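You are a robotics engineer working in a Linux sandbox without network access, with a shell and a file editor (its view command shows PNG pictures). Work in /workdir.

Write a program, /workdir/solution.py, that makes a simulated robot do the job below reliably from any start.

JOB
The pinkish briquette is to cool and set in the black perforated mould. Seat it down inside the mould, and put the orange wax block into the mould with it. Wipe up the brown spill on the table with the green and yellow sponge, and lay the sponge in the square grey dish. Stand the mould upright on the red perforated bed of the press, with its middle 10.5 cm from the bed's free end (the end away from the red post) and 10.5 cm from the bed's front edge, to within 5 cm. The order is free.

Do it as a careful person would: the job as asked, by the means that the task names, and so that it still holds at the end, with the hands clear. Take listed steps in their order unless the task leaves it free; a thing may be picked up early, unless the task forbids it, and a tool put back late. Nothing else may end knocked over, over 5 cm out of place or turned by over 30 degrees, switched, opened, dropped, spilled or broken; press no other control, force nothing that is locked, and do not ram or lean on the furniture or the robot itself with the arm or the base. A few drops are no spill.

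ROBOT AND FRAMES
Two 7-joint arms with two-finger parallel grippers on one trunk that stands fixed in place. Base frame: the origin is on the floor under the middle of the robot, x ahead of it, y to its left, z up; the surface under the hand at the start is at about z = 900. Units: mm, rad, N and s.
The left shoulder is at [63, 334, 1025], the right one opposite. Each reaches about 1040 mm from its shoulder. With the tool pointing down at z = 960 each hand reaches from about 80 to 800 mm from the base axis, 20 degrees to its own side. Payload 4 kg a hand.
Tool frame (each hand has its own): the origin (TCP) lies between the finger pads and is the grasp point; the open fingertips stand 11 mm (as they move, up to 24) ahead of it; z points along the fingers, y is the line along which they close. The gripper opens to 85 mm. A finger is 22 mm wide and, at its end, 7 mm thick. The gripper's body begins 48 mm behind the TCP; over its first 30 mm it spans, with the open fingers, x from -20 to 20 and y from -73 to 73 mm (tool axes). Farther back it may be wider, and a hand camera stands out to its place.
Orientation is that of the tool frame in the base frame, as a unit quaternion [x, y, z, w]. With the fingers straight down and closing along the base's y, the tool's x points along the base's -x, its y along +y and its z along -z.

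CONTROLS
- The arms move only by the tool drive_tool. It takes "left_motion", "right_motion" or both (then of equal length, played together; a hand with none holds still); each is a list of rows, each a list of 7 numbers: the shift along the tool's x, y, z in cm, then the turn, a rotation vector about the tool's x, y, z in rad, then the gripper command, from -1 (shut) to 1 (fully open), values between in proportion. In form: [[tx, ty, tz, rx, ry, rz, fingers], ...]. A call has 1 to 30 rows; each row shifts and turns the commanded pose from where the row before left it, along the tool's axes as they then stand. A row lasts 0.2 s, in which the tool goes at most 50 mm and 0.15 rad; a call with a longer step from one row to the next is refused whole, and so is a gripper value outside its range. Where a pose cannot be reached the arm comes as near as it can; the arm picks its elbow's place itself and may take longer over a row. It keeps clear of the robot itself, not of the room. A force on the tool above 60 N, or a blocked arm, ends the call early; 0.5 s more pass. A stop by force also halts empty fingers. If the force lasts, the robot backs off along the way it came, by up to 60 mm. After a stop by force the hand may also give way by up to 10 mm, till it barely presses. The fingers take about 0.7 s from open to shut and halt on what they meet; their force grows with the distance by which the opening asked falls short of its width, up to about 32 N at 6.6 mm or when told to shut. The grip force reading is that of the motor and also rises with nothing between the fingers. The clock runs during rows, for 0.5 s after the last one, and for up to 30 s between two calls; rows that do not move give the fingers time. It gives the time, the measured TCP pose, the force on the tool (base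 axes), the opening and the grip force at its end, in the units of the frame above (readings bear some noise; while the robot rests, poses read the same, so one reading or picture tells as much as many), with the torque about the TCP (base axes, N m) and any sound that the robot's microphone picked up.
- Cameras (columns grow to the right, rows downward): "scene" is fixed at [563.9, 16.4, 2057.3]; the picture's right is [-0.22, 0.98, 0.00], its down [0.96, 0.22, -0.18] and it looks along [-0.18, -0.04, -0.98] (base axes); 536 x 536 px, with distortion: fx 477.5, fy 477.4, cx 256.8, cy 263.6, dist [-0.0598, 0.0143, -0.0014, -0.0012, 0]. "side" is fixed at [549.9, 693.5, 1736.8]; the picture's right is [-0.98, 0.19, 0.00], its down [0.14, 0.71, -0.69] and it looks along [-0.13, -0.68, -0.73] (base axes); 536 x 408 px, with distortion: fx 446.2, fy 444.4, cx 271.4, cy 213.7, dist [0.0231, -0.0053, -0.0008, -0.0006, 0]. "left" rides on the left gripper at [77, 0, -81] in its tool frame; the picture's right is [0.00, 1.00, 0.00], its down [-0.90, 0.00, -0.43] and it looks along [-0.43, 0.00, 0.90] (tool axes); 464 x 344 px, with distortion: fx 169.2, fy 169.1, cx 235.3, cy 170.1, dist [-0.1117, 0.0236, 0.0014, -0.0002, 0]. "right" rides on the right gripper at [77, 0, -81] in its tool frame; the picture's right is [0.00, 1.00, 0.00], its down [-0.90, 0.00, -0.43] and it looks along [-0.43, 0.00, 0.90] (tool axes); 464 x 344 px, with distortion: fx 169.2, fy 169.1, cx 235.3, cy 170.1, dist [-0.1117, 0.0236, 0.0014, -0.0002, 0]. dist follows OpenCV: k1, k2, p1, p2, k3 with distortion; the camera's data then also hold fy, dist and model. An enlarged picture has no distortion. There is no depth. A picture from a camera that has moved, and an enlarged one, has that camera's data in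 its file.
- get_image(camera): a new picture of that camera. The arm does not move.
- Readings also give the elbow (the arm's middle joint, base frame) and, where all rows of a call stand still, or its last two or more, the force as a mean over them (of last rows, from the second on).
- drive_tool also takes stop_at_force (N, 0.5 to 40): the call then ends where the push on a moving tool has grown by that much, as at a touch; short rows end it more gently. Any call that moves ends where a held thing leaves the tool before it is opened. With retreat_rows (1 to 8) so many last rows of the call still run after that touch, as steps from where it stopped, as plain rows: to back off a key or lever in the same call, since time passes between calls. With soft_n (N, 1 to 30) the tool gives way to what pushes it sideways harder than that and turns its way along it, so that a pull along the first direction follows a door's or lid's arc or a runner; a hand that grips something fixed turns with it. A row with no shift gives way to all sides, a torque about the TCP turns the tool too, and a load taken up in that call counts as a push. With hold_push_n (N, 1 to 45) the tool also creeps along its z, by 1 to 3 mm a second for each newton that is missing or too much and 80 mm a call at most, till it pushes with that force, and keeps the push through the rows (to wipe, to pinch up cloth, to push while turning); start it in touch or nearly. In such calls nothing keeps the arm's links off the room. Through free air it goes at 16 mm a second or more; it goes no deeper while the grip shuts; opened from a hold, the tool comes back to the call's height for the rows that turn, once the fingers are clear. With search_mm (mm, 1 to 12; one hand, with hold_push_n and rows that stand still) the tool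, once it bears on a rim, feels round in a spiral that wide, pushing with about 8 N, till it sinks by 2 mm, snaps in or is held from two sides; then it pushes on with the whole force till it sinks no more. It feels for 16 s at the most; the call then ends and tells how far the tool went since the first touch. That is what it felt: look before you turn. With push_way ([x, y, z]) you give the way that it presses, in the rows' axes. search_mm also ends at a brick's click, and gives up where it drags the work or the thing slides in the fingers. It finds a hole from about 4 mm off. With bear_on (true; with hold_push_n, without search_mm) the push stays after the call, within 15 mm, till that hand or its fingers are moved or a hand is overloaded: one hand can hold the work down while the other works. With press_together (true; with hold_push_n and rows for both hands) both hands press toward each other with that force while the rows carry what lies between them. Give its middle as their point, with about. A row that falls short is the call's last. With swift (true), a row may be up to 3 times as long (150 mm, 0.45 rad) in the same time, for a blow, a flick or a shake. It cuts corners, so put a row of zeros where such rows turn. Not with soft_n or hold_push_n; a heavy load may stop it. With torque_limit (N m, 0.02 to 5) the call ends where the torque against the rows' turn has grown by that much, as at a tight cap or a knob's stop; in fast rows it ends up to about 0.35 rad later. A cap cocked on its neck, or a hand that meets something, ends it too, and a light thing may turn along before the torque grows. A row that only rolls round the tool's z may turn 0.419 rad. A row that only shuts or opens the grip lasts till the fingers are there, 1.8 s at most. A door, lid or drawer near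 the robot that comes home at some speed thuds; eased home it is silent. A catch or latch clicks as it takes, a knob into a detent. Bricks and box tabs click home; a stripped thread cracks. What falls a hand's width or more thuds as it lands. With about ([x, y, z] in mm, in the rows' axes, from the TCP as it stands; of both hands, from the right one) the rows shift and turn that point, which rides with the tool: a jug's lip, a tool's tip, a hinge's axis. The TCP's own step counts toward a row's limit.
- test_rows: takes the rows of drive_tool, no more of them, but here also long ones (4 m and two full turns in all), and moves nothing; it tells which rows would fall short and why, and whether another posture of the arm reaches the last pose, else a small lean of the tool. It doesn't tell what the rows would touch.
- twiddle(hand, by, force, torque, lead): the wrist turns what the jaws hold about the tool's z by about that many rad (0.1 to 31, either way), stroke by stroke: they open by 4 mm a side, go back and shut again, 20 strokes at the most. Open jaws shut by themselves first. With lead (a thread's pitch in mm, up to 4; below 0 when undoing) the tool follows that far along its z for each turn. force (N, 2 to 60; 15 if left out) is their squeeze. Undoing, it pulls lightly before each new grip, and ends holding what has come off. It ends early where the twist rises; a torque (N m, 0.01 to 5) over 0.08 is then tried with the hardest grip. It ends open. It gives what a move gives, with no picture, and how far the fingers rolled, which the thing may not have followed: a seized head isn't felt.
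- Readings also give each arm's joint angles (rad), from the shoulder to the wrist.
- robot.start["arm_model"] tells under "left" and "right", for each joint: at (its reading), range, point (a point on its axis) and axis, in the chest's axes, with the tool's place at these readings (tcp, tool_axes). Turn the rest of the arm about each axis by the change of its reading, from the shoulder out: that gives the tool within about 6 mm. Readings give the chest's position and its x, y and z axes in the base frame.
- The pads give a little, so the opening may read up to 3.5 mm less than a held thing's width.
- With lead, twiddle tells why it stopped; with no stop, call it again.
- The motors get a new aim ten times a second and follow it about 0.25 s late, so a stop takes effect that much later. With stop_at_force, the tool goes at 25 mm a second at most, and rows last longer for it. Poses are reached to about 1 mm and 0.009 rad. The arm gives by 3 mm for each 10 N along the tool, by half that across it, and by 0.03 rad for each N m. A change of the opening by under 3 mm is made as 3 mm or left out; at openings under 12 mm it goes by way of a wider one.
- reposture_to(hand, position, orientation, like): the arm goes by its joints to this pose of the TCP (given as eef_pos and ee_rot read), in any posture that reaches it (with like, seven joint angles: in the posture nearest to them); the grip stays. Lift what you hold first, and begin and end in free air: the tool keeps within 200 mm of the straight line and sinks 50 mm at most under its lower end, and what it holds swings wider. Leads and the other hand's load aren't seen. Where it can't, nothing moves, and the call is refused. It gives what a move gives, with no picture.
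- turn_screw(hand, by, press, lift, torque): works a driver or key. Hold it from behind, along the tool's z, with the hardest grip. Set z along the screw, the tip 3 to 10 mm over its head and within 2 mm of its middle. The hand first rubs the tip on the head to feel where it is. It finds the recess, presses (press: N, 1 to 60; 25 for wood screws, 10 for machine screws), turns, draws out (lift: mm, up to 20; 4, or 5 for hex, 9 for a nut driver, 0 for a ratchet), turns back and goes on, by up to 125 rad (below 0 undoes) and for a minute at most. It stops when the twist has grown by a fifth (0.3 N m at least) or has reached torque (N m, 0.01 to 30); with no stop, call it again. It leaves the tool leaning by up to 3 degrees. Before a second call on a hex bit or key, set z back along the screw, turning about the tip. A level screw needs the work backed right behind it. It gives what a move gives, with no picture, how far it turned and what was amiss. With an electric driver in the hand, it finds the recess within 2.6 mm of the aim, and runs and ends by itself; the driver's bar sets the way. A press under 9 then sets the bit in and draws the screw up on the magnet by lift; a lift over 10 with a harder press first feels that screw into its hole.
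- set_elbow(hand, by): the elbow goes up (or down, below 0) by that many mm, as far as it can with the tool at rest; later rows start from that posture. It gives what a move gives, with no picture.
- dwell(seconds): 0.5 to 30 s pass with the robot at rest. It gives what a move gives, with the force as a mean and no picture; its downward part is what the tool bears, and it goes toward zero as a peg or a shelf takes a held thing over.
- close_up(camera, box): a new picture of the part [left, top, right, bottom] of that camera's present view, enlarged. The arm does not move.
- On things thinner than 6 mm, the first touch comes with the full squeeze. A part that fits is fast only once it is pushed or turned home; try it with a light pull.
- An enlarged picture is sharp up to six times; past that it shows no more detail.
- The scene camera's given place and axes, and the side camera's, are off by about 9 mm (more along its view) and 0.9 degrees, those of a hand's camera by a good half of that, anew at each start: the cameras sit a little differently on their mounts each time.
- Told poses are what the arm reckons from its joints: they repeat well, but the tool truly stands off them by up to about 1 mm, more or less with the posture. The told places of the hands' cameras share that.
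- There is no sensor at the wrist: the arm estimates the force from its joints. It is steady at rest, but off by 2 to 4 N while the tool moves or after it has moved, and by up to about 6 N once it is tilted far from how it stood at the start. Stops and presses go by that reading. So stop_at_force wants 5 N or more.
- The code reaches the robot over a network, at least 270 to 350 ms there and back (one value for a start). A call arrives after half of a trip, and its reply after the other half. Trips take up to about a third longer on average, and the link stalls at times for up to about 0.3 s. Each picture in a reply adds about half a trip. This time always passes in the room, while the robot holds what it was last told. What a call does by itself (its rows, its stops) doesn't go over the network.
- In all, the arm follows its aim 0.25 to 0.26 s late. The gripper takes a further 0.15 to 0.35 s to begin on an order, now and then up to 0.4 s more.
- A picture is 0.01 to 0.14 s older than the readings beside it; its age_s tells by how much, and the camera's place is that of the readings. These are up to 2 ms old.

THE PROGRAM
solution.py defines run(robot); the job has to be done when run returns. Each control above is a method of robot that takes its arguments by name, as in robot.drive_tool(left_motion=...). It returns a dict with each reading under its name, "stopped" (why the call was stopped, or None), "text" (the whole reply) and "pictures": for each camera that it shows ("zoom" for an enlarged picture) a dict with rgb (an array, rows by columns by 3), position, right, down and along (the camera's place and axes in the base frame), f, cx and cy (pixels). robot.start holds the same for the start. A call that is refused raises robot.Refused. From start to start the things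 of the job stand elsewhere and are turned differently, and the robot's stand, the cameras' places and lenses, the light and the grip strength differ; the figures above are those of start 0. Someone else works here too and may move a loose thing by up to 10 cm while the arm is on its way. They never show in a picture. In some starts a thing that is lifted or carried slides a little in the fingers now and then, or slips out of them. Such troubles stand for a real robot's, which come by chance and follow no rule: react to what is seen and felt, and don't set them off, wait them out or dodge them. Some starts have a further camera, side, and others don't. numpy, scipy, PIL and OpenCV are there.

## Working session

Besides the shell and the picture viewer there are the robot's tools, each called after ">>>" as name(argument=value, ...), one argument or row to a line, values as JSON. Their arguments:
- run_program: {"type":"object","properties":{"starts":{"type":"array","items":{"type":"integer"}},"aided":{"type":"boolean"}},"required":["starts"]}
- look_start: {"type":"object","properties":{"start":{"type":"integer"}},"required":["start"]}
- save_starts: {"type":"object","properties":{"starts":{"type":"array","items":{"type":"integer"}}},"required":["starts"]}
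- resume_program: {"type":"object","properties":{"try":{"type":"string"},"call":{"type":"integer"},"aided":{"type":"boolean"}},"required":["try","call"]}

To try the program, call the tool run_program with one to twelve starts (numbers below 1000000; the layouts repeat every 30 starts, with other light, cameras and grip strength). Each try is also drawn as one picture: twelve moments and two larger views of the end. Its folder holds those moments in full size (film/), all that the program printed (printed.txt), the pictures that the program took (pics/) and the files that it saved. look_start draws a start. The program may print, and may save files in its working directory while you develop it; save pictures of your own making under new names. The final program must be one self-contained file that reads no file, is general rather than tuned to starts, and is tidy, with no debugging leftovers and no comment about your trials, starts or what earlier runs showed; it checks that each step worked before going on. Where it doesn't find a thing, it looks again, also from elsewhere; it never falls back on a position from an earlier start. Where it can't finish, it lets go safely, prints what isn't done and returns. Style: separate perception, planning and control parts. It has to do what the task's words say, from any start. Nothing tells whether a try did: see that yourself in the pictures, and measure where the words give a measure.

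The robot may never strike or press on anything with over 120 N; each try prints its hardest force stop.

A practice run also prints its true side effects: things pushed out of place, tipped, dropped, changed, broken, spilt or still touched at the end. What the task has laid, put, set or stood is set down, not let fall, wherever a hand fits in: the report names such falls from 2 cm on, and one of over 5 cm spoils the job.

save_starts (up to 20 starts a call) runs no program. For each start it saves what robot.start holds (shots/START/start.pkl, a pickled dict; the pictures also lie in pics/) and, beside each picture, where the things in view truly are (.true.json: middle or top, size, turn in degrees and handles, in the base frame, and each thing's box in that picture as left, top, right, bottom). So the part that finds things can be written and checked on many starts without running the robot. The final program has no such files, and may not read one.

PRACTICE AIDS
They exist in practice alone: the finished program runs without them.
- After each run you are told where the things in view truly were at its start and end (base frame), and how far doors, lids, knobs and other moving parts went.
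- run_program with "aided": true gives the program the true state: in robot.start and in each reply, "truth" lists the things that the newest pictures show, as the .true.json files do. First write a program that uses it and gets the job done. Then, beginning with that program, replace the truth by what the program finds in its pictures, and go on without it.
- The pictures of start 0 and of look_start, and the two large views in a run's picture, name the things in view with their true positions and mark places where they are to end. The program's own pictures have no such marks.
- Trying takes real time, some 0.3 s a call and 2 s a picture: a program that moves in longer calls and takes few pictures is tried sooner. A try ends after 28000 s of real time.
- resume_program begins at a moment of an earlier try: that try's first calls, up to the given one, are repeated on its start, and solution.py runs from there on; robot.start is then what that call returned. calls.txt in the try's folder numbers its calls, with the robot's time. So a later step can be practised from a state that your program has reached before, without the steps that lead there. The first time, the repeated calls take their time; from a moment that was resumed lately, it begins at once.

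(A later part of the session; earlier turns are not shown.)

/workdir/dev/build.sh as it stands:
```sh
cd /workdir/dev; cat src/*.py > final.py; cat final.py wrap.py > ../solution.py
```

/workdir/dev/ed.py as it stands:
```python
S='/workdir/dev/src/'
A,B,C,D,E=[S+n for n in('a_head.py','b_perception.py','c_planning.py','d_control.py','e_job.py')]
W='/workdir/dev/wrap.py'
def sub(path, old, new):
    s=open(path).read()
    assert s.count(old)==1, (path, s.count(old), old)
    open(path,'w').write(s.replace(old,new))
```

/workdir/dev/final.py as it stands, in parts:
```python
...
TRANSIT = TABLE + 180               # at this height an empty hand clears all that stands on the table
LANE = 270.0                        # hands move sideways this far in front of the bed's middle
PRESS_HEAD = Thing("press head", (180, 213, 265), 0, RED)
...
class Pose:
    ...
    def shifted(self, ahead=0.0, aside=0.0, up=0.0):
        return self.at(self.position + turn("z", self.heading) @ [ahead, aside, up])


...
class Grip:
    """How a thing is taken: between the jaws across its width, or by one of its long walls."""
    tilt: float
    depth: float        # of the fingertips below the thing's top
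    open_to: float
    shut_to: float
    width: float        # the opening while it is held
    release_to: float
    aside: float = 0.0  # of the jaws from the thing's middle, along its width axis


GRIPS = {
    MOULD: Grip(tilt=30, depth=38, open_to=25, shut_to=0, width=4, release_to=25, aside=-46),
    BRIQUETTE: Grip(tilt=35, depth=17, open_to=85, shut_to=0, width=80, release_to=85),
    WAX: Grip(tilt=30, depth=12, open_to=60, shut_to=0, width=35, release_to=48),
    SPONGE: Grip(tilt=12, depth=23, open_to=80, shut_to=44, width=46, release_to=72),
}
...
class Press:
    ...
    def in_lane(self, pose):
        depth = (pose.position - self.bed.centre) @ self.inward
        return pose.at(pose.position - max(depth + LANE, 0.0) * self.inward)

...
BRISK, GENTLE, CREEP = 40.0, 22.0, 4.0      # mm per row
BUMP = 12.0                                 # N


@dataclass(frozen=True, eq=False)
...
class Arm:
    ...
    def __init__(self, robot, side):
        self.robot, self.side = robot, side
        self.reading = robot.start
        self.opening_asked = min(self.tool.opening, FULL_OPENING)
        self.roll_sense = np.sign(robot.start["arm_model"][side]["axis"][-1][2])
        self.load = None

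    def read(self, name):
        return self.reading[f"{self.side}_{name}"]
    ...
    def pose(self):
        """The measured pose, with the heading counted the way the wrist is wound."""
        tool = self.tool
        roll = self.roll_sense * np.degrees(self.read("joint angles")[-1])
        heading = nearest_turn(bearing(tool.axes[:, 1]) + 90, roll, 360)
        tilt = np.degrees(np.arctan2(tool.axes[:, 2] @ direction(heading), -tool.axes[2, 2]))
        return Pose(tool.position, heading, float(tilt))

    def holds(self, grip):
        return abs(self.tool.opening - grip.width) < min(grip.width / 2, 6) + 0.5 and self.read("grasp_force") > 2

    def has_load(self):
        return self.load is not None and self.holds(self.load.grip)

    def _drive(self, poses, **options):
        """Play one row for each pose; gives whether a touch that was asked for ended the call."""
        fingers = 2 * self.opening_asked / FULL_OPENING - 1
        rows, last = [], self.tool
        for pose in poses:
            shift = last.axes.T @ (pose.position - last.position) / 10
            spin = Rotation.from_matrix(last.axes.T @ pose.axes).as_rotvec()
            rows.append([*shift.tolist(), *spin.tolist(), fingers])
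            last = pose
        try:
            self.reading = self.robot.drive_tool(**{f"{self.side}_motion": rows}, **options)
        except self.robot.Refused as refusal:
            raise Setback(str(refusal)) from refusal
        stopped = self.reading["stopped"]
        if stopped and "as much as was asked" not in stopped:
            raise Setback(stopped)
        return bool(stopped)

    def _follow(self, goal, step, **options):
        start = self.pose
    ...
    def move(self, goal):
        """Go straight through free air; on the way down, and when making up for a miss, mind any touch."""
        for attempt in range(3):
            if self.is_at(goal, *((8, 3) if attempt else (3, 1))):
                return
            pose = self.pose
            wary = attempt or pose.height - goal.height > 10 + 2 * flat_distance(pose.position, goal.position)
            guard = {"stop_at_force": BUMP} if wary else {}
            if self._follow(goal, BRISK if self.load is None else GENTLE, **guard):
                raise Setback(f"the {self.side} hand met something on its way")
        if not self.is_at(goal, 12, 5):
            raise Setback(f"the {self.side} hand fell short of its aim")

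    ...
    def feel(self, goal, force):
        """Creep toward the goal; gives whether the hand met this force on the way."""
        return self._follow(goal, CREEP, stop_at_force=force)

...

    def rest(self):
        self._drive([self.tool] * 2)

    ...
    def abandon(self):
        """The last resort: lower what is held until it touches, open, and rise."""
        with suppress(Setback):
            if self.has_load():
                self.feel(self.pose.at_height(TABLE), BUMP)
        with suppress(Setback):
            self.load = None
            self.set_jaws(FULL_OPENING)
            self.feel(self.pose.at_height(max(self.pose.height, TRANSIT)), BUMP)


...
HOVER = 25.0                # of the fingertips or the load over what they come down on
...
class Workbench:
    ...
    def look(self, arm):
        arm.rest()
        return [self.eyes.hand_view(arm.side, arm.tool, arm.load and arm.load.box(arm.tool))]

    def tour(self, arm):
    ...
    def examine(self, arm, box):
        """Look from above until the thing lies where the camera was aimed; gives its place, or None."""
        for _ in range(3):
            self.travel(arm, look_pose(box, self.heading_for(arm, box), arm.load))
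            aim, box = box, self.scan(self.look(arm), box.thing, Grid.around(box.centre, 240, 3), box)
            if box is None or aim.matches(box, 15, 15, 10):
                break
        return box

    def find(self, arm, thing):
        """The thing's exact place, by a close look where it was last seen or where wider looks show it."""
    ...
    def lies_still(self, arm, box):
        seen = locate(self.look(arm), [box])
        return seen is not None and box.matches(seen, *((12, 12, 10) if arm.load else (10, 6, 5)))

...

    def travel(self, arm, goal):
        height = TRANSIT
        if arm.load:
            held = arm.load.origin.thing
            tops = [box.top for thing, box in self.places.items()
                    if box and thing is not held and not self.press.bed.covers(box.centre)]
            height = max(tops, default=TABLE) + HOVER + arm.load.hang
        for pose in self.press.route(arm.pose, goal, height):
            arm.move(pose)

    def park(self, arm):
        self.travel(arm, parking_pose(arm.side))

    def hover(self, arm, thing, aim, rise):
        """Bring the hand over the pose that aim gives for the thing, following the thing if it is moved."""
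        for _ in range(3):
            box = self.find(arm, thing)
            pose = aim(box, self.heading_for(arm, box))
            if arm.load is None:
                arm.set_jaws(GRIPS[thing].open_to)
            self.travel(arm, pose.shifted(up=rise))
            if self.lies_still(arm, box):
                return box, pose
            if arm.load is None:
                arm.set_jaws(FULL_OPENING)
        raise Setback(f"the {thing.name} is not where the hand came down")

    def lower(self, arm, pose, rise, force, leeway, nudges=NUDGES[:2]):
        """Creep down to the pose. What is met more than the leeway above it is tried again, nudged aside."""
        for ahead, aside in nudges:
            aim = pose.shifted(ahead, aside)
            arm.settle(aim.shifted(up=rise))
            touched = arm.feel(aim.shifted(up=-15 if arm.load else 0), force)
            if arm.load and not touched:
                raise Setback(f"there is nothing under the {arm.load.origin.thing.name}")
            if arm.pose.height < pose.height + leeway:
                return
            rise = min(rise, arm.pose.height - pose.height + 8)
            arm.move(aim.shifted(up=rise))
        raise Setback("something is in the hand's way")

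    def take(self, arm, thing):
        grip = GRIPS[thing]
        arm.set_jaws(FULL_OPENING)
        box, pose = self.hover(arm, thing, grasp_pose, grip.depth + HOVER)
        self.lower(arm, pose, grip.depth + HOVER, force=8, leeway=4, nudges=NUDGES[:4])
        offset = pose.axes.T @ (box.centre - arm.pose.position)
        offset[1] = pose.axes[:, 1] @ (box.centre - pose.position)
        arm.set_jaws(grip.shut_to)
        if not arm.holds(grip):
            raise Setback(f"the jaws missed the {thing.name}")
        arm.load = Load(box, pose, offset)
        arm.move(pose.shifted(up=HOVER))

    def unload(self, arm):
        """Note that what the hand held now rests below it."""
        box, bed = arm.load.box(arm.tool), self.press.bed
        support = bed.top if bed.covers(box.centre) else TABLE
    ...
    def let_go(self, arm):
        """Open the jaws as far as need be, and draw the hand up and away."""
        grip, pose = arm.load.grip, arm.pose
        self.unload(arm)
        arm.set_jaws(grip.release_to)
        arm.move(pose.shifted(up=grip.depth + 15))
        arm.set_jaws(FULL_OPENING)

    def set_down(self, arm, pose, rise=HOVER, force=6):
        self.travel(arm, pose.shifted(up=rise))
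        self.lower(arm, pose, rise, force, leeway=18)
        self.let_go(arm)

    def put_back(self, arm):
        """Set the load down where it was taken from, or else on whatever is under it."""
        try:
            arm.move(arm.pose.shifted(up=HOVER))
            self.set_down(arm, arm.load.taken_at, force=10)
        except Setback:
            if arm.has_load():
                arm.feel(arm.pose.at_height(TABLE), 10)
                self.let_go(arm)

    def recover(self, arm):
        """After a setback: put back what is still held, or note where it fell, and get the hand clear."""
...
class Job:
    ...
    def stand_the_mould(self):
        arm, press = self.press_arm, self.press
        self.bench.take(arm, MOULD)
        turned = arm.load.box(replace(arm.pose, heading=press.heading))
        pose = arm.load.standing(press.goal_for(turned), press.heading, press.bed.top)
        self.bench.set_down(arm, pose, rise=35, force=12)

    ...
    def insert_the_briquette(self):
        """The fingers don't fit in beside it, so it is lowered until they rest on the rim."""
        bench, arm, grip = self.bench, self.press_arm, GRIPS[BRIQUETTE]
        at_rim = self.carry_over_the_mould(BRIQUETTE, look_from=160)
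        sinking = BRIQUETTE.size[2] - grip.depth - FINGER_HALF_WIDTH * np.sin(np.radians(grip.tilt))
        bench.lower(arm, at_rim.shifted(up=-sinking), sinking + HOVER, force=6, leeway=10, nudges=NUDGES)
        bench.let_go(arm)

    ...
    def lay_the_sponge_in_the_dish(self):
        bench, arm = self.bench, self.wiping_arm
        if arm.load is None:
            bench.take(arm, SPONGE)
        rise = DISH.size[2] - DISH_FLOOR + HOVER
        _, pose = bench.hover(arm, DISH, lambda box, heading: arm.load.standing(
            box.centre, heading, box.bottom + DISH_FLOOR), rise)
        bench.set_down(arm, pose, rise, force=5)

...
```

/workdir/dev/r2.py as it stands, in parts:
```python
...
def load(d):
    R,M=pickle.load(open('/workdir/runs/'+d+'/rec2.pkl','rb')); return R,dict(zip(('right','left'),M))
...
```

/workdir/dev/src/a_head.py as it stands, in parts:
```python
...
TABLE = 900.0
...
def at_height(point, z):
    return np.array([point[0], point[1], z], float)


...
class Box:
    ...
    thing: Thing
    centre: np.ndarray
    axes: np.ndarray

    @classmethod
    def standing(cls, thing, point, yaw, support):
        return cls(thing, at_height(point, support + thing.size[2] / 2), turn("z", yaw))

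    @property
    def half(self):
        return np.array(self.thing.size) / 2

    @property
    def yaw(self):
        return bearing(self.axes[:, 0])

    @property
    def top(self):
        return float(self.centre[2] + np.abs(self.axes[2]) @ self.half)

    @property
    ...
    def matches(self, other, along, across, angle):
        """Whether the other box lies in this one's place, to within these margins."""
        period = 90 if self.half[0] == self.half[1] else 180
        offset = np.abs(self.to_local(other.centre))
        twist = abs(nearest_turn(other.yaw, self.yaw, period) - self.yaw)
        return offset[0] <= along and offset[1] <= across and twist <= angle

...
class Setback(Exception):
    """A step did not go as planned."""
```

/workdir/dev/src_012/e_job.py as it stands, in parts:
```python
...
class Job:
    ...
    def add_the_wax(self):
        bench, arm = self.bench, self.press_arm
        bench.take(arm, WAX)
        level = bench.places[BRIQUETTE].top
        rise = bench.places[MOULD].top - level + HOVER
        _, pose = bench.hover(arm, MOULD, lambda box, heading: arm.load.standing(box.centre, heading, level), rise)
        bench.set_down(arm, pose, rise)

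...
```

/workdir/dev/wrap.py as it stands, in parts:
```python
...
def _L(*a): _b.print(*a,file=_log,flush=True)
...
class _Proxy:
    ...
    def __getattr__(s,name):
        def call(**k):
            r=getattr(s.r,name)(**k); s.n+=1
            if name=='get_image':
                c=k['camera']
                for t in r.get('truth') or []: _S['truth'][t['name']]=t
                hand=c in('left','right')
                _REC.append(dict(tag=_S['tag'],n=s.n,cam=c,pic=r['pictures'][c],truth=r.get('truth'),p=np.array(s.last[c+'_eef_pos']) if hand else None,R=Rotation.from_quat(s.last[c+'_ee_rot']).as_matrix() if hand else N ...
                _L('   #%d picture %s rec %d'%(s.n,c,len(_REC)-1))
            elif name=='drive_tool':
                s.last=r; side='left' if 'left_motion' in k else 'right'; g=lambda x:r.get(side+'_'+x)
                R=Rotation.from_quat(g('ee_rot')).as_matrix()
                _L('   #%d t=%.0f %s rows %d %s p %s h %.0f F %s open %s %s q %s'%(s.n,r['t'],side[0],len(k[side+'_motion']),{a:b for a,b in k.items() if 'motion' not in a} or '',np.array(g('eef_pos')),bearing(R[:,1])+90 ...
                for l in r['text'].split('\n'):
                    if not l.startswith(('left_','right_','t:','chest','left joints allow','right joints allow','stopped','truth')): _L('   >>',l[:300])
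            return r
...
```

>>> resume_program(
  try="014_start42",
  call=37,
)

```text
start 42: the program ran to its end; ended at 101 s after 6 calls; force stops 0; side effects: sponge was laid on the spill, not wiped over it; picture: runs/015_start42/film.png
truly, at the start (base frame, mm): wet paper briquette middle [402.0, 291.0, 928.0], turned -178.0 degrees; briquette mould middle [520.0, 80.0, 950.0], turned -178.0 degrees; wax block middle [590.0, 250.0, 911.0], turned -90.0 degrees; sponge middle [479.0, -398.0, 916.0]; clip dish middle [720.0, -380.0, 912.0], turned -121.0 degrees; press loading bed top [780.0, 155.0, 945.0], turned -90.0 degrees; briquette press ram middle [780.0, -95.0, 1092.0], slid to 0.0 (shut -2.0, open 50.0)
truly, at the end (base frame, mm): wet paper briquette middle [402.0, 291.0, 928.0], turned -178.0 degrees; briquette mould middle [520.0, 80.0, 950.0], turned -178.0 degrees; wax block middle [590.0, 250.0, 911.0], turned -90.0 degrees; sponge middle [479.0, -398.0, 916.0]; clip dish middle [720.0, -380.0, 912.0], turned -121.0 degrees; press loading bed top [780.0, 155.0, 945.0], turned -90.0 degrees; briquette press lever middle [780.0, 90.0, 1324.0], turned to -0.0 degrees (shut 0.0, open 38.0); briquette press ram middle [780.0, -95.0, 1092.0], slid to 0.0 (shut -2.0, open 50.0); rubber glove middle [610.0, 513.0, 1028.0], its own corners [[647.0, 567.0, 973.0], [655.0, 469.0, 973.0], [585.0, 480.0, 952.0], [574.0, 558.0, 975.0]], 35% lying open
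truly, parts that move: briquette press ram slides from -2 (shut) to 50 (open) mm: 0 at the start, 0 to 0 on the way, 0 at the end; briquette press lever turns from 0 (shut) to 38 (open) degrees: -0 at the start, -0 to -0 on the way, -0 at the end
start 69.1 [ 499.8  103.1 1108.7] [ 2.57 -0.6   1.77  1.39  0.27  1.3   0.83] [ 262.1  445.  1376. ] None
up 70.9 [ 500.6  103.6 1179.6] [ 2.63 -0.56  1.78  1.16  0.24  1.51  0.83] [ 256.8  424.8 1385.3] None
flip 79.6 [ 501.   104.1 1179.8] [-0.42  0.57 -1.29  1.11  0.24  1.51  0.82] [ 258.1  429.1 1383.1] None
[]
flip 88.4 [ 501.4  103.6 1179.7] [ 2.62 -0.57  1.76  1.17  0.26  1.51  0.82] [ 259.   429.  1381.7] None
[]
elbow 90.7 [ 501.3  103.8 1179.7] [ 2.85 -0.37  2.39  1.16 -0.14  1.5   1.13] [ 207.   358.1 1419. ] None
flip 99.7 [ 501.2  103.7 1179.5] [-0.23  0.4  -0.76  1.12 -0.1   1.5   1.06] [ 214.9  374.1 1413.8] None
[]
down 101.3 [ 501.6  103.9 1149.6] [-0.25  0.4  -0.76  1.22 -0.11  1.41  1.09] [ 214.   377.  1413.9] None
```

```bash
cd /workdir; ls runs/015_start42/film; python3 -c "
import cv2
im=cv2.imread('runs/015_start42/film.png'); cv2.imwrite('dev/m.png',im[:600])"
```

```text
00_0s.png
01_5s.png
02_14s.png
03_27s.png
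04_34s.png
05_40s.png
06_45s.png
07_52s.png
08_68s.png
09_88s.png
10_100s.png
11_101s.png
```

View /workdir/dev/m.png

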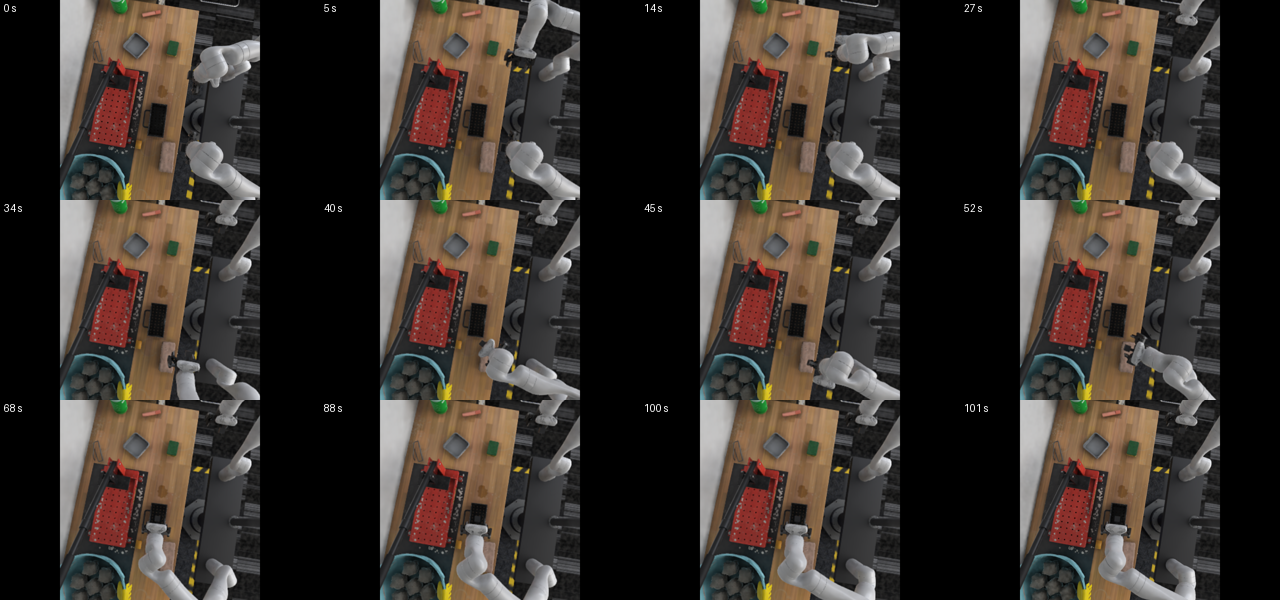

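```bash
cd /workdir/dev; python3 - <<'EOF'
from ed import *
sub(A,'''    """A step did not go as planned."""
''','''    """A step did not go as planned."""


class OutOfReach(Setback):
    """The arm could not get to a pose."""
''')
sub(C,'Grip(tilt=30, depth=38, open_to=25,','Grip(tilt=30, depth=46, open_to=40,')
sub(C,'LANE = 270.0 ','ALOFT = TABLE + 280                 # at this height the arm may swing into another posture\nLANE = 270.0 ')
sub(D,'''BUMP = 12.0                                 # N
''','''BUMP = 12.0                                 # N
WOUND = 0.72                                # of the first joint's range
''')
sub(D,'''        self.load = None

    def read''','''        self.shoulder_range = robot.start["arm_model"][side]["range"][0][1]
        self.load = None

    def read''')
sub(D,'''    def holds(self, grip):''','''    @property
    def is_wound(self):
        return abs(self.read("joint angles")[0]) > WOUND * self.shoulder_range

    def holds(self, grip):''')
sub(D,'''    def _drive(self, poses, **options):
        """Play one row for each pose; gives whether a touch that was asked for ended the call."""
''','''    def _call(self, control, **arguments):
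        """Gives whether a touch that was asked for ended the call."""
        try:
            self.reading = control(**arguments)
        except self.robot.Refused as refusal:
            raise Setback(str(refusal)) from refusal
        stopped = self.reading.get("stopped")
        if stopped and "as much as was asked" not in stopped:
            raise Setback(stopped)
        return bool(stopped)

    def _drive(self, poses, **options):
        """Play one row for each pose."""
''')
sub(D,'''        try:
            self.reading = self.robot.drive_tool(**{f"{self.side}_motion": rows}, **options)
        except self.robot.Refused as refusal:
            raise Setback(str(refusal)) from refusal
        stopped = self.reading["stopped"]
        if stopped and "as much as was asked" not in stopped:
            raise Setback(stopped)
        return bool(stopped)
''','''        return self._call(self.robot.drive_tool, **{f"{self.side}_motion": rows}, **options)
''')
sub(D,'raise Setback(f"the {self.side} hand fell short','raise OutOfReach(f"the {self.side} hand fell short')
sub(D,'''    def rest(self):''','''    def unwind(self):
        """Take the same pose with the shoulder's first and third joints turned half round."""
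        first, second, third, *others = self.read("joint angles")
        like = [first - np.copysign(np.pi, first), -second, third - np.copysign(np.pi, third), *others]
        self._call(self.robot.reposture_to, hand=self.side, position=list(self.read("eef_pos")),
                   orientation=list(self.read("ee_rot")), like=[float(angle) for angle in like])

    def rest(self):''')
sub(E,'''    def travel(self, arm, goal):
        height = TRANSIT''','''    def follow_route(self, arm, goal):
        height = TRANSIT''')
sub(E,'''    def park(self, arm):''','''    def travel(self, arm, goal):
        """Go there; if that winds the shoulder toward its stop, unwind it in front of the press and go again."""
        with suppress(OutOfReach):
            self.follow_route(arm, goal)
        if arm.is_wound:
            self.follow_route(arm, self.press.in_lane(arm.pose).at_height(ALOFT))
            arm.unwind()
        self.follow_route(arm, goal)

    def park(self, arm):''')
sub(E,'''        for _ in range(3):
            box = self.find(arm, thing)
            pose''','''        box = None
        for _ in range(3):
            earlier, box = box, self.find(arm, thing)
            pose''')
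sub(E,'if self.lies_still(arm, box):','if (earlier and earlier.matches(box, 6, 6, 4)) or self.lies_still(arm, box):')
sub(E,'up=-15 if arm.load else 0','up=-HOVER if arm.load else 0')
sub(E,'force=8, leeway=4,','force=8, leeway=grip.depth / 3,')
sub(E,'''        arm.move(pose.shifted(up=HOVER))

    def unload''','''        arm.move(pose.shifted(up=HOVER))
        if not arm.has_load():
            raise Setback(f"the {thing.name} is loose in the jaws")

    def unload''')
sub(E,'''        try:
            arm.move(arm.pose.shifted(up=HOVER))
            self.set_down(arm, arm.load.taken_at, force=10)
        except Setback:
            if arm.has_load():
                arm.feel(arm.pose.at_height(TABLE), 10)
                self.let_go(arm)
''','''        with suppress(Setback):
            with suppress(OutOfReach):
                arm.move(arm.pose.shifted(up=HOVER))
            self.travel(arm, arm.load.taken_at.shifted(up=arm.load.grip.depth + HOVER))
        with suppress(Setback):
            if arm.has_load() and arm.feel(arm.pose.at_height(TABLE), arm.load.grip.landing_force):
                self.let_go(arm)
''')
sub(E,'''        if arm.has_load():
            self.put_back(arm)''','''        arm.rest()
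        if arm.has_load():
            self.put_back(arm)''')
sub(E,'''    def set_down(self, arm, pose, rise=HOVER, force=6):
        self.travel(arm, pose.shifted(up=rise))
        self.lower(arm, pose, rise, force, leeway=18)''','''    def set_down(self, arm, pose, rise):
        grip = arm.load.grip
        self.travel(arm, pose.shifted(up=rise))
        self.lower(arm, pose, rise, grip.landing_force, leeway=max(grip.depth / 2, 18))''')
sub(E,'pose, rise=35, force=12)','pose, rise=40)')
sub(E,'bench.set_down(arm, pose, rise, force=5)','bench.set_down(arm, pose, rise)')
sub(E,'sinking + HOVER, force=6, leeway=10','sinking + HOVER, grip.landing_force, leeway=10')
sub(C,'''    release_to: float
''','''    release_to: float
    landing_force: float
''')
sub(C,'release_to=25, aside','release_to=25, landing_force=12, aside')
sub(C,'release_to=85)','release_to=85, landing_force=6)')
sub(C,'release_to=48)','release_to=48, landing_force=6)')
sub(C,'release_to=72)','release_to=72, landing_force=5)')
sub(W,"            elif name=='drive_tool':","""            elif name=='reposture_to':
                s.last=r; _L('   #%d UNWIND'%s.n,k['hand'],np.array(r[k['hand']+'_joint angles']),r.get('stopped'))
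            elif name=='drive_tool':""")
EOF
sh build.sh; python3 -c "import final"
```

```text
(no output)
```

>>> run_program(
  starts=[36,42,45,46,47,48,49,60,61,62,63,64],
  aided=true,
)

```text
start 36: the program ran to its end; ended at 708 s after 353 calls; force stops 0; side effects: none; picture: runs/016_start36/film.png
truly, at the start (base frame, mm): wet paper briquette middle [302.0, 330.0, 928.0], turned -3.0 degrees; briquette mould middle [400.0, 80.0, 950.0], turned 0.0 degrees; wax block middle [490.0, 250.0, 911.0], turned -90.0 degrees; sponge middle [457.0, -270.0, 916.0]; clip dish middle [631.0, -368.0, 912.0], turned 166.0 degrees; press loading bed top [680.0, 155.0, 945.0], turned -90.0 degrees; briquette press ram middle [680.0, -95.0, 1092.0], slid to 0.0 (shut -2.0, open 50.0); briquette press lever middle [680.0, 90.0, 1324.0], turned to -0.0 degrees (shut 0.0, open 38.0); rubber glove middle [510.0, 513.0, 1028.0], its own corners [[547.0, 567.0, 973.0], [555.0, 469.0, 973.0], [485.0, 480.0, 952.0], [474.0, 558.0, 975.0]], 35% lying open
truly, at the end (base frame, mm): wet paper briquette middle [679.0, 173.0, 977.0], turned 90.0 degrees; briquette mould middle [678.0, 155.0, 995.0], turned 90.0 degrees; wax block middle [680.0, 175.0, 1017.0], turned -180.0 degrees; sponge middle [633.0, -367.0, 920.0]; clip dish middle [631.0, -368.0, 912.0], turned 166.0 degrees; press loading bed top [680.0, 155.0, 945.0], turned -90.0 degrees; rubber glove middle [510.0, 513.0, 1028.0], its own corners [[547.0, 567.0, 973.0], [555.0, 469.0, 973.0], [485.0, 480.0, 952.0], [474.0, 558.0, 975.0]], 35% lying open; rubber glove middle [545.0, 642.0, 1026.0], its own corners [[546.0, 695.0, 979.0], [490.0, 617.0, 981.0], [545.0, 589.0, 959.0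], [592.0, 654.0, 942.0]], 32% lying open; pulp wad middle [615.0, 550.0, 952.0], turned -54.0 degrees; wax marker middle [562.0, -624.0, 913.0], turned -158.0 degrees; pulp wad middle [645.0, 455.0, 952.0], turned -83.0 degrees
truly, parts that move: briquette press ram slides from -2 (shut) to 50 (open) mm: 0 at the start, 0 to 0 on the way, 0 at the end; briquette press lever turns from 0 (shut) to 38 (open) degrees: -0 at the start, -0 to -0 on the way, -0 at the end; wipes tub lid turns from 0 (shut) to 120 (open) degrees: -0 at the start, -0 to -0 on the way, -0 at the end
Setback in 'stand the mould': it found no way there; nothing moved
Setback in 'stand the mould': it found no way there; nothing moved
Setback in 'wipe the spill': it found no way there; nothing moved

start 42: the program ran to its end; ended at 389 s after 213 calls; force stops 0; side effects: none; picture: runs/016_start42/film.png
truly, at the start (base frame, mm): wet paper briquette middle [402.0, 291.0, 928.0], turned -178.0 degrees; briquette mould middle [520.0, 80.0, 950.0], turned -178.0 degrees; wax block middle [590.0, 250.0, 911.0], turned -90.0 degrees; sponge middle [479.0, -398.0, 916.0]; clip dish middle [720.0, -380.0, 912.0], turned -121.0 degrees; press loading bed top [780.0, 155.0, 945.0], turned -90.0 degrees; briquette press ram middle [780.0, -95.0, 1092.0], slid to 0.0 (shut -2.0, open 50.0)
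truly, at the end (base frame, mm): wet paper briquette middle [779.0, 152.0, 977.0], turned 90.0 degrees; briquette mould middle [779.0, 173.0, 995.0], turned -91.0 degrees; wax block middle [780.0, 153.0, 1017.0], turned 180.0 degrees; sponge middle [718.0, -379.0, 920.0]; clip dish middle [720.0, -380.0, 912.0], turned -121.0 degrees; press loading bed top [780.0, 155.0, 945.0], turned -90.0 degrees; rubber glove middle [610.0, 513.0, 1028.0], its own corners [[647.0, 567.0, 973.0], [655.0, 469.0, 973.0], [585.0, 480.0, 952.0], [574.0, 558.0, 975.0]], 35% lying open; rubber glove middle [645.0, 642.0, 1026.0], its own corners [[646.0, 695.0, 979.0], [590.0, 617.0, 981.0], [645.0, 589.0, 959.0], [692.0, 654.0, 942.0]], 32% lying open
truly, parts that move: briquette press ram slides from -2 (shut) to 50 (open) mm: 0 at the start, 0 to 0 on the way, 0 at the end; briquette press lever turns from 0 (shut) to 38 (open) degrees: -0 at the start, -0 to -0 on the way, -0 at the end; wipes tub lid turns from 0 (shut) to 120 (open) degrees: -0 at the start, -0 to -0 on the way, -0 at the end

start 45: the program ran to its end; ended at 382 s after 210 calls; force stops 0; side effects: none; picture: runs/016_start45/film.png
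truly, at the start (base frame, mm): wet paper briquette middle [369.0, 399.0, 928.0], turned -170.0 degrees; briquette mould middle [435.0, 157.0, 950.0], turned 93.0 degrees; wax block middle [540.0, 300.0, 911.0], turned -90.0 degrees; sponge middle [391.0, -287.0, 916.0]; clip dish middle [609.0, -415.0, 912.0], turned -125.0 degrees; press loading bed top [730.0, 205.0, 945.0], turned -90.0 degrees; briquette press ram middle [730.0, -45.0, 1092.0], slid to 0.0 (shut -2.0, open 50.0); briquette press lever middle [730.0, 140.0, 1324.0], turned to -0.0 degrees (shut 0.0, open 38.0)
truly, at the end (base frame, mm): wet paper briquette middle [726.0, 225.0, 977.0], turned -90.0 degrees; briquette mould middle [726.0, 205.0, 995.0], turned 89.0 degrees; wax block middle [729.0, 226.0, 1017.0], turned 179.0 degrees; sponge middle [608.0, -415.0, 920.0]; clip dish middle [609.0, -415.0, 912.0], turned -125.0 degrees; press loading bed top [730.0, 205.0, 945.0], turned -90.0 degrees; rubber glove middle [560.0, 563.0, 1028.0], its own corners [[597.0, 617.0, 973.0], [605.0, 519.0, 973.0], [535.0, 530.0, 952.0], [524.0, 608.0, 975.0]], 35% lying open; rubber glove middle [595.0, 692.0, 1026.0], its own corners [[596.0, 745.0, 979.0], [539.0, 667.0, 981.0], [595.0, 639.0, 959.0], [642.0, 704.0, 942.0]], 32% lying open
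truly, parts that move: briquette press ram slides from -2 (shut) to 50 (open) mm: 0 at the start, 0 to 0 on the way, 0 at the end; briquette press lever turns from 0 (shut) to 38 (open) degrees: -0 at the start, -0 to -0 on the way, -0 at the end; wipes tub lid turns from 0 (shut) to 120 (open) degrees: -0 at the start, -0 to -0 on the way, -0 at the end

start 46: the program ran to its end; ended at 427 s after 227 calls; force stops 0; side effects: none; picture: runs/016_start46/film.png
truly, at the start (base frame, mm): wet paper briquette middle [490.0, 320.0, 928.0], turned 0.0 degrees; briquette mould middle [500.0, 80.0, 950.0], turned 0.0 degrees; wax block middle [590.0, 250.0, 911.0], turned -90.0 degrees; sponge middle [527.0, -274.0, 916.0]; clip dish middle [724.0, -367.0, 912.0], turned -57.0 degrees; press loading bed top [780.0, 155.0, 945.0], turned -90.0 degrees; briquette press ram middle [780.0, -95.0, 1092.0], slid to 0.0 (shut -2.0, open 50.0)
truly, at the end (base frame, mm): wet paper briquette middle [775.0, 170.0, 977.0], turned -89.0 degrees; briquette mould middle [776.0, 152.0, 995.0], turned 90.0 degrees; wax block middle [778.0, 170.0, 1017.0], turned 180.0 degrees; sponge middle [722.0, -368.0, 920.0]; clip dish middle [724.0, -367.0, 912.0], turned -57.0 degrees; rubber glove middle [610.0, 513.0, 1028.0], its own corners [[647.0, 567.0, 973.0], [655.0, 469.0, 973.0], [585.0, 480.0, 952.0], [574.0, 558.0, 975.0]], 35% lying open
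truly, parts that move: briquette press ram slides from -2 (shut) to 50 (open) mm: 0 at the start, 0 to 0 on the way, 0 at the end; briquette press lever turns from 0 (shut) to 38 (open) degrees: -0 at the start, -0 to -0 on the way, -0 at the end; wipes tub lid turns from 0 (shut) to 120 (open) degrees: -0 at the start, -0 to -0 on the way, -0 at the end

start 47: the program ran to its end; ended at 524 s after 287 calls; force stops 0; side effects: none; picture: runs/016_start47/film.png
truly, at the start (base frame, mm): wet paper briquette middle [440.0, 320.0, 928.0], turned 0.0 degrees; briquette mould middle [472.0, 87.0, 950.0], turned 177.0 degrees; wax block middle [540.0, 250.0, 911.0], turned -90.0 degrees; sponge middle [330.0, -194.0, 916.0]; clip dish middle [566.0, -414.0, 912.0], turned 21.0 degrees; press loading bed top [730.0, 155.0, 945.0], turned -90.0 degrees; briquette press ram middle [730.0, -95.0, 1092.0], slid to 0.0 (shut -2.0, open 50.0); briquette press lever middle [730.0, 90.0, 1324.0], turned to -0.0 degrees (shut 0.0, open 38.0); rubber glove middle [560.0, 513.0, 1028.0], its own corners [[597.0, 567.0, 973.0], [605.0, 469.0, 973.0], [535.0, 480.0, 952.0], [524.0, 558.0, 975.0]], 35% lying open
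truly, at the end (base frame, mm): wet paper briquette middle [725.0, 152.0, 977.0], turned -90.0 degrees; briquette mould middle [728.0, 173.0, 995.0], turned -90.0 degrees; wax block middle [728.0, 154.0, 1017.0], turned 179.0 degrees; sponge middle [563.0, -414.0, 920.0]; clip dish middle [566.0, -414.0, 912.0], turned 21.0 degrees; press loading bed top [730.0, 155.0, 945.0], turned -90.0 degrees; rubber glove middle [560.0, 513.0, 1028.0], its own corners [[597.0, 567.0, 973.0], [605.0, 469.0, 973.0], [535.0, 480.0, 952.0], [524.0, 558.0, 975.0]], 35% lying open; rubber glove middle [595.0, 642.0, 1026.0], its own corners [[596.0, 695.0, 979.0], [540.0, 617.0, 981.0], [595.0, 589.0, 959.0], [642.0, 654.0, 942.0]], 32% lying open
truly, parts that move: briquette press ram slides from -2 (shut) to 50 (open) mm: 0 at the start, 0 to 0 on the way, 0 at the end; briquette press lever turns from 0 (shut) to 38 (open) degrees: -0 at the start, -0 to -0 on the way, -0 at the end; wipes tub lid turns from 0 (shut) to 120 (open) degrees: -0 at the start, -0 to -0 on the way, -0 at the end
Setback in 'stand the mould': it found no way there; nothing moved
Setback in 'stand the mould': it found no way there; nothing moved

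start 48: the program ran to its end; ended at 560 s after 289 calls; force stops 0; side effects: none; picture: runs/016_start48/film.png
truly, at the start (base frame, mm): wet paper briquette middle [390.0, 320.0, 928.0], turned 0.0 degrees; briquette mould middle [400.0, 80.0, 950.0], turned 0.0 degrees; wax block middle [490.0, 250.0, 911.0], turned -90.0 degrees; sponge middle [287.0, -329.0, 916.0]; clip dish middle [626.0, -445.0, 912.0], turned 134.0 degrees; press loading bed top [680.0, 155.0, 945.0], turned -90.0 degrees; briquette press ram middle [680.0, -95.0, 1092.0], slid to 0.0 (shut -2.0, open 50.0); briquette press lever middle [680.0, 90.0, 1324.0], turned to -0.0 degrees (shut 0.0, open 38.0); rubber glove middle [510.0, 513.0, 1028.0], its own corners [[547.0, 567.0, 973.0], [555.0, 469.0, 973.0], [485.0, 480.0, 952.0], [474.0, 558.0, 975.0]], 35% lying open
truly, at the end (base frame, mm): wet paper briquette middle [676.0, 170.0, 977.0], turned -91.0 degrees; briquette mould middle [675.0, 153.0, 995.0], turned 90.0 degrees; wax block middle [677.0, 172.0, 1017.0], turned 180.0 degrees; sponge middle [628.0, -445.0, 920.0]; clip dish middle [626.0, -445.0, 912.0], turned 134.0 degrees; press loading bed top [680.0, 155.0, 945.0], turned -90.0 degrees; rubber glove middle [510.0, 513.0, 1028.0], its own corners [[547.0, 567.0, 973.0], [555.0, 469.0, 973.0], [485.0, 480.0, 952.0], [474.0, 558.0, 975.0]], 35% lying open; rubber glove middle [545.0, 642.0, 1026.0], its own corners [[546.0, 695.0, 979.0], [490.0, 617.0, 981.0], [545.0, 589.0, 959.0], [592.0, 654.0, 942.0]], 32% lying open; pulp wad middle [615.0, 550.0, 952.0], turned -54.0 degrees; wax marker middle [562.0, -624.0, 913.0], turned -158.0 degrees; pulp wad middle [645.0, 455.0, 952.0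], turned -83.0 degrees
truly, parts that move: briquette press ram slides from -2 (shut) to 50 (open) mm: 0 at the start, 0 to 0 on the way, 0 at the end; briquette press lever turns from 0 (shut) to 38 (open) degrees: -0 at the start, -0 to -0 on the way, -0 at the end; wipes tub lid turns from 0 (shut) to 120 (open) degrees: -0 at the start, -0 to -0 on the way, -0 at the end
Setback in 'stand the mould': it found no way there; nothing moved
Setback in 'stand the mould': it found no way there; nothing moved

start 49: the program ran to its end; ended at 461 s after 241 calls; force stops 0; side effects: none; picture: runs/016_start49/film.png
truly, at the start (base frame, mm): wet paper briquette middle [440.0, 270.0, 928.0], turned 0.0 degrees; briquette mould middle [384.0, 3.0, 950.0], turned 77.0 degrees; wax block middle [540.0, 200.0, 911.0], turned -90.0 degrees; sponge middle [425.0, -414.0, 916.0]; clip dish middle [678.0, -447.0, 912.0], turned 80.0 degrees; press loading bed top [730.0, 105.0, 945.0], turned -90.0 degrees; briquette press lever middle [730.0, 40.0, 1324.0], turned to -0.0 degrees (shut 0.0, open 38.0); briquette press ram middle [730.0, -145.0, 1092.0], slid to 0.0 (shut -2.0, open 50.0)
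truly, at the end (base frame, mm): wet paper briquette middle [725.0, 119.0, 977.0], turned -90.0 degrees; briquette mould middle [725.0, 101.0, 995.0], turned 90.0 degrees; wax block middle [727.0, 120.0, 1017.0], turned -179.0 degrees; sponge middle [679.0, -448.0, 920.0]; clip dish middle [678.0, -447.0, 912.0], turned 80.0 degrees; press loading bed top [730.0, 105.0, 945.0], turned -90.0 degrees; rubber glove middle [560.0, 463.0, 1028.0], its own corners [[597.0, 517.0, 973.0], [605.0, 419.0, 973.0], [535.0, 430.0, 952.0], [524.0, 508.0, 975.0]], 35% lying open; rubber glove middle [595.0, 592.0, 1026.0], its own corners [[596.0, 645.0, 979.0], [539.0, 567.0, 981.0], [595.0, 539.0, 959.0], [642.0, 604.0, 942.0]], 32% lying open
truly, parts that move: briquette press lever turns from 0 (shut) to 38 (open) degrees: -0 at the start, -0 to -0 on the way, -0 at the end; briquette press ram slides from -2 (shut) to 50 (open) mm: 0 at the start, 0 to 0 on the way, 0 at the end; wipes tub lid turns from 0 (shut) to 120 (open) degrees: -0 at the start, -0 to -0 on the way, -0 at the end
Setback in 'wipe the spill': it found no way there; nothing moved

start 60: the program ran to its end; ended at 377 s after 210 calls; force stops 0; side effects: none; picture: runs/016_start60/film.png
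truly, at the start (base frame, mm): wet paper briquette middle [287.0, 326.0, 928.0], turned -7.0 degrees; briquette mould middle [401.0, 49.0, 950.0], turned -94.0 degrees; wax block middle [490.0, 250.0, 911.0], turned -90.0 degrees; sponge middle [273.0, -99.0, 916.0]; clip dish middle [516.0, -374.0, 912.0], turned 11.0 degrees; press loading bed top [680.0, 155.0, 945.0], turned -90.0 degrees; briquette press ram middle [680.0, -95.0, 1092.0], slid to 0.0 (shut -2.0, open 50.0); briquette press lever middle [680.0, 90.0, 1324.0], turned to -0.0 degrees (shut 0.0, open 38.0); rubber glove middle [510.0, 513.0, 1028.0], its own corners [[547.0, 567.0, 973.0], [555.0, 469.0, 973.0], [485.0, 480.0, 952.0], [474.0, 558.0, 975.0]], 35% lying open
truly, at the end (base frame, mm): wet paper briquette middle [676.0, 154.0, 977.0], turned 90.0 degrees; briquette mould middle [674.0, 174.0, 995.0], turned -90.0 degrees; wax block middle [676.0, 154.0, 1017.0], turned -180.0 degrees; sponge middle [515.0, -375.0, 920.0]; clip dish middle [516.0, -374.0, 912.0], turned 11.0 degrees; press loading bed top [680.0, 155.0, 945.0], turned -90.0 degrees; rubber glove middle [510.0, 513.0, 1028.0], its own corners [[547.0, 567.0, 973.0], [555.0, 469.0, 973.0], [485.0, 480.0, 952.0], [474.0, 558.0, 975.0]], 35% lying open; rubber glove middle [545.0, 642.0, 1026.0], its own corners [[546.0, 695.0, 979.0], [489.0, 617.0, 981.0], [545.0, 589.0, 959.0], [592.0, 654.0, 942.0]], 32% lying open; pulp wad middle [615.0, 550.0, 952.0], turned -54.0 degrees; wax marker middle [562.0, -623.0, 913.0], turned -158.0 degrees; pulp wad middle [645.0, 455.0, 952.0], turned -83.0 degrees
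truly, parts that move: briquette press ram slides from -2 (shut) to 50 (open) mm: 0 at the start, 0 to 0 on the way, 0 at the end; briquette press lever turns from 0 (shut) to 38 (open) degrees: -0 at the start, -0 to -0 on the way, -0 at the end; wipes tub lid turns from 0 (shut) to 120 (open) degrees: -0 at the start, -0 to -0 on the way, -0 at the end

start 61: the program ran to its end; ended at 379 s after 209 calls; force stops 0; side effects: none; picture: runs/016_start61/film.png
truly, at the start (base frame, mm): wet paper briquette middle [421.0, 430.0, 928.0], turned 171.0 degrees; briquette mould middle [488.0, 90.0, 950.0], turned -77.0 degrees; wax block middle [590.0, 300.0, 911.0], turned -90.0 degrees; sponge middle [452.0, -264.0, 916.0]; clip dish middle [437.0, -408.0, 912.0], turned 85.0 degrees; press loading bed top [780.0, 205.0, 945.0], turned -90.0 degrees; briquette press ram middle [780.0, -45.0, 1092.0], slid to 0.0 (shut -2.0, open 50.0)
truly, at the end (base frame, mm): wet paper briquette middle [777.0, 200.0, 977.0], turned 89.0 degrees; briquette mould middle [773.0, 223.0, 995.0], turned -90.0 degrees; wax block middle [776.0, 201.0, 1017.0], turned -179.0 degrees; sponge middle [441.0, -408.0, 920.0]; clip dish middle [437.0, -408.0, 912.0], turned 85.0 degrees; press loading bed top [780.0, 205.0, 945.0], turned -90.0 degrees; rubber glove middle [610.0, 563.0, 1028.0], its own corners [[647.0, 617.0, 973.0], [655.0, 519.0, 973.0], [585.0, 530.0, 952.0], [574.0, 608.0, 975.0]], 35% lying open
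truly, parts that move: briquette press ram slides from -2 (shut) to 50 (open) mm: 0 at the start, 0 to 0 on the way, 0 at the end; briquette press lever turns from 0 (shut) to 38 (open) degrees: -0 at the start, -0 to -0 on the way, -0 at the end

start 62: the program ran to its end; ended at 419 s after 224 calls; force stops 0; side effects: none; picture: runs/016_start62/film.png
truly, at the start (base frame, mm): wet paper briquette middle [399.0, 298.0, 928.0], turned -34.0 degrees; briquette mould middle [392.0, 73.0, 950.0], turned -1.0 degrees; wax block middle [590.0, 250.0, 911.0], turned -90.0 degrees; sponge middle [565.0, -248.0, 916.0]; clip dish middle [489.0, -498.0, 912.0], turned -120.0 degrees; press loading bed top [780.0, 155.0, 945.0], turned -90.0 degrees; briquette press ram middle [780.0, -95.0, 1092.0], slid to 0.0 (shut -2.0, open 50.0)
truly, at the end (base frame, mm): wet paper briquette middle [776.0, 173.0, 977.0], turned -90.0 degrees; briquette mould middle [778.0, 153.0, 995.0], turned 90.0 degrees; wax block middle [779.0, 175.0, 1017.0], turned 180.0 degrees; sponge middle [490.0, -499.0, 920.0]; clip dish middle [489.0, -498.0, 912.0], turned -120.0 degrees; press loading bed top [780.0, 155.0, 945.0], turned -90.0 degrees; rubber glove middle [610.0, 513.0, 1028.0], its own corners [[647.0, 567.0, 973.0], [655.0, 469.0, 973.0], [585.0, 480.0, 952.0], [574.0, 558.0, 975.0]], 35% lying open; rubber glove middle [645.0, 642.0, 1026.0], its own corners [[646.0, 695.0, 979.0], [590.0, 617.0, 981.0], [645.0, 589.0, 959.0], [692.0, 654.0, 942.0]], 32% lying open
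truly, parts that move: briquette press ram slides from -2 (shut) to 50 (open) mm: 0 at the start, 0 to 0 on the way, 0 at the end; briquette press lever turns from 0 (shut) to 38 (open) degrees: -0 at the start, -0 to -0 on the way, -0 at the end; wipes tub lid turns from 0 (shut) to 120 (open) degrees: -0 at the start, -0 to -0 on the way, -0 at the end

start 63: the program ran to its end; ended at 424 s after 230 calls; force stops 0; side effects: none; picture: runs/016_start63/film.png
truly, at the start (base frame, mm): wet paper briquette middle [328.0, 379.0, 928.0], turned 5.0 degrees; briquette mould middle [428.0, 127.0, 950.0], turned -89.0 degrees; wax block middle [540.0, 250.0, 911.0], turned -90.0 degrees; sponge middle [512.0, -272.0, 916.0]; clip dish middle [519.0, -458.0, 912.0], turned 69.0 degrees; press loading bed top [730.0, 155.0, 945.0], turned -90.0 degrees; briquette press ram middle [730.0, -95.0, 1092.0], slid to 0.0 (shut -2.0, open 50.0); briquette press lever middle [730.0, 90.0, 1324.0], turned to -0.0 degrees (shut 0.0, open 38.0)
truly, at the end (base frame, mm): wet paper briquette middle [727.0, 154.0, 977.0], turned 89.0 degrees; briquette mould middle [726.0, 174.0, 995.0], turned -91.0 degrees; wax block middle [726.0, 153.0, 1017.0], turned 179.0 degrees; sponge middle [516.0, -457.0, 920.0]; clip dish middle [519.0, -458.0, 912.0], turned 69.0 degrees; rubber glove middle [560.0, 513.0, 1028.0], its own corners [[597.0, 567.0, 973.0], [605.0, 469.0, 973.0], [535.0, 480.0, 952.0], [524.0, 558.0, 975.0]], 35% lying open; rubber glove middle [595.0, 642.0, 1026.0], its own corners [[596.0, 695.0, 979.0], [540.0, 617.0, 981.0], [595.0, 589.0, 959.0], [642.0, 654.0, 942.0]], 32% lying open
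truly, parts that move: briquette press ram slides from -2 (shut) to 50 (open) mm: 0 at the start, 0 to 0 on the way, 0 at the end; briquette press lever turns from 0 (shut) to 38 (open) degrees: -0 at the start, -0 to -0 on the way, -0 at the end; wipes tub lid turns from 0 (shut) to 120 (open) degrees: -0 at the start, -0 to -0 on the way, -0 at the end

start 64: the program ran to its end; ended at 471 s after 245 calls; force stops 0; side effects: none; picture: runs/016_start64/film.png
truly, at the start (base frame, mm): wet paper briquette middle [367.0, 249.0, 928.0], turned 165.0 degrees; briquette mould middle [455.0, 27.0, 950.0], turned 97.0 degrees; wax block middle [540.0, 200.0, 911.0], turned -90.0 degrees; sponge middle [381.0, -336.0, 916.0]; clip dish middle [712.0, -401.0, 912.0], turned 31.0 degrees; press loading bed top [730.0, 105.0, 945.0], turned -90.0 degrees; briquette press lever middle [730.0, 40.0, 1324.0], turned to -0.0 degrees (shut 0.0, open 38.0); briquette press ram middle [730.0, -145.0, 1092.0], slid to 0.0 (shut -2.0, open 50.0)
truly, at the end (base frame, mm): wet paper briquette middle [728.0, 122.0, 977.0], turned 89.0 degrees; briquette mould middle [725.0, 103.0, 995.0], turned 89.0 degrees; wax block middle [729.0, 122.0, 1017.0], turned 179.0 degrees; sponge middle [714.0, -402.0, 920.0]; clip dish middle [712.0, -401.0, 912.0], turned 31.0 degrees; press loading bed top [730.0, 105.0, 945.0], turned -90.0 degrees; rubber glove middle [560.0, 463.0, 1028.0], its own corners [[597.0, 517.0, 973.0], [605.0, 419.0, 973.0], [535.0, 430.0, 952.0], [524.0, 508.0, 975.0]], 35% lying open; rubber glove middle [595.0, 592.0, 1026.0], its own corners [[596.0, 645.0, 979.0], [540.0, 567.0, 981.0], [595.0, 539.0, 959.0], [642.0,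 604.0, 942.0]], 32% lying open
truly, parts that move: briquette press lever turns from 0 (shut) to 38 (open) degrees: -0 at the start, -0 to -0 on the way, -0 at the end; briquette press ram slides from -2 (shut) to 50 (open) mm: 0 at the start, 0 to 0 on the way, 0 at the end; wipes tub lid turns from 0 (shut) to 120 (open) degrees: -0 at the start, -0 to -0 on the way, -0 at the end
Setback in 'wipe the spill': it found no way there; nothing moved
```

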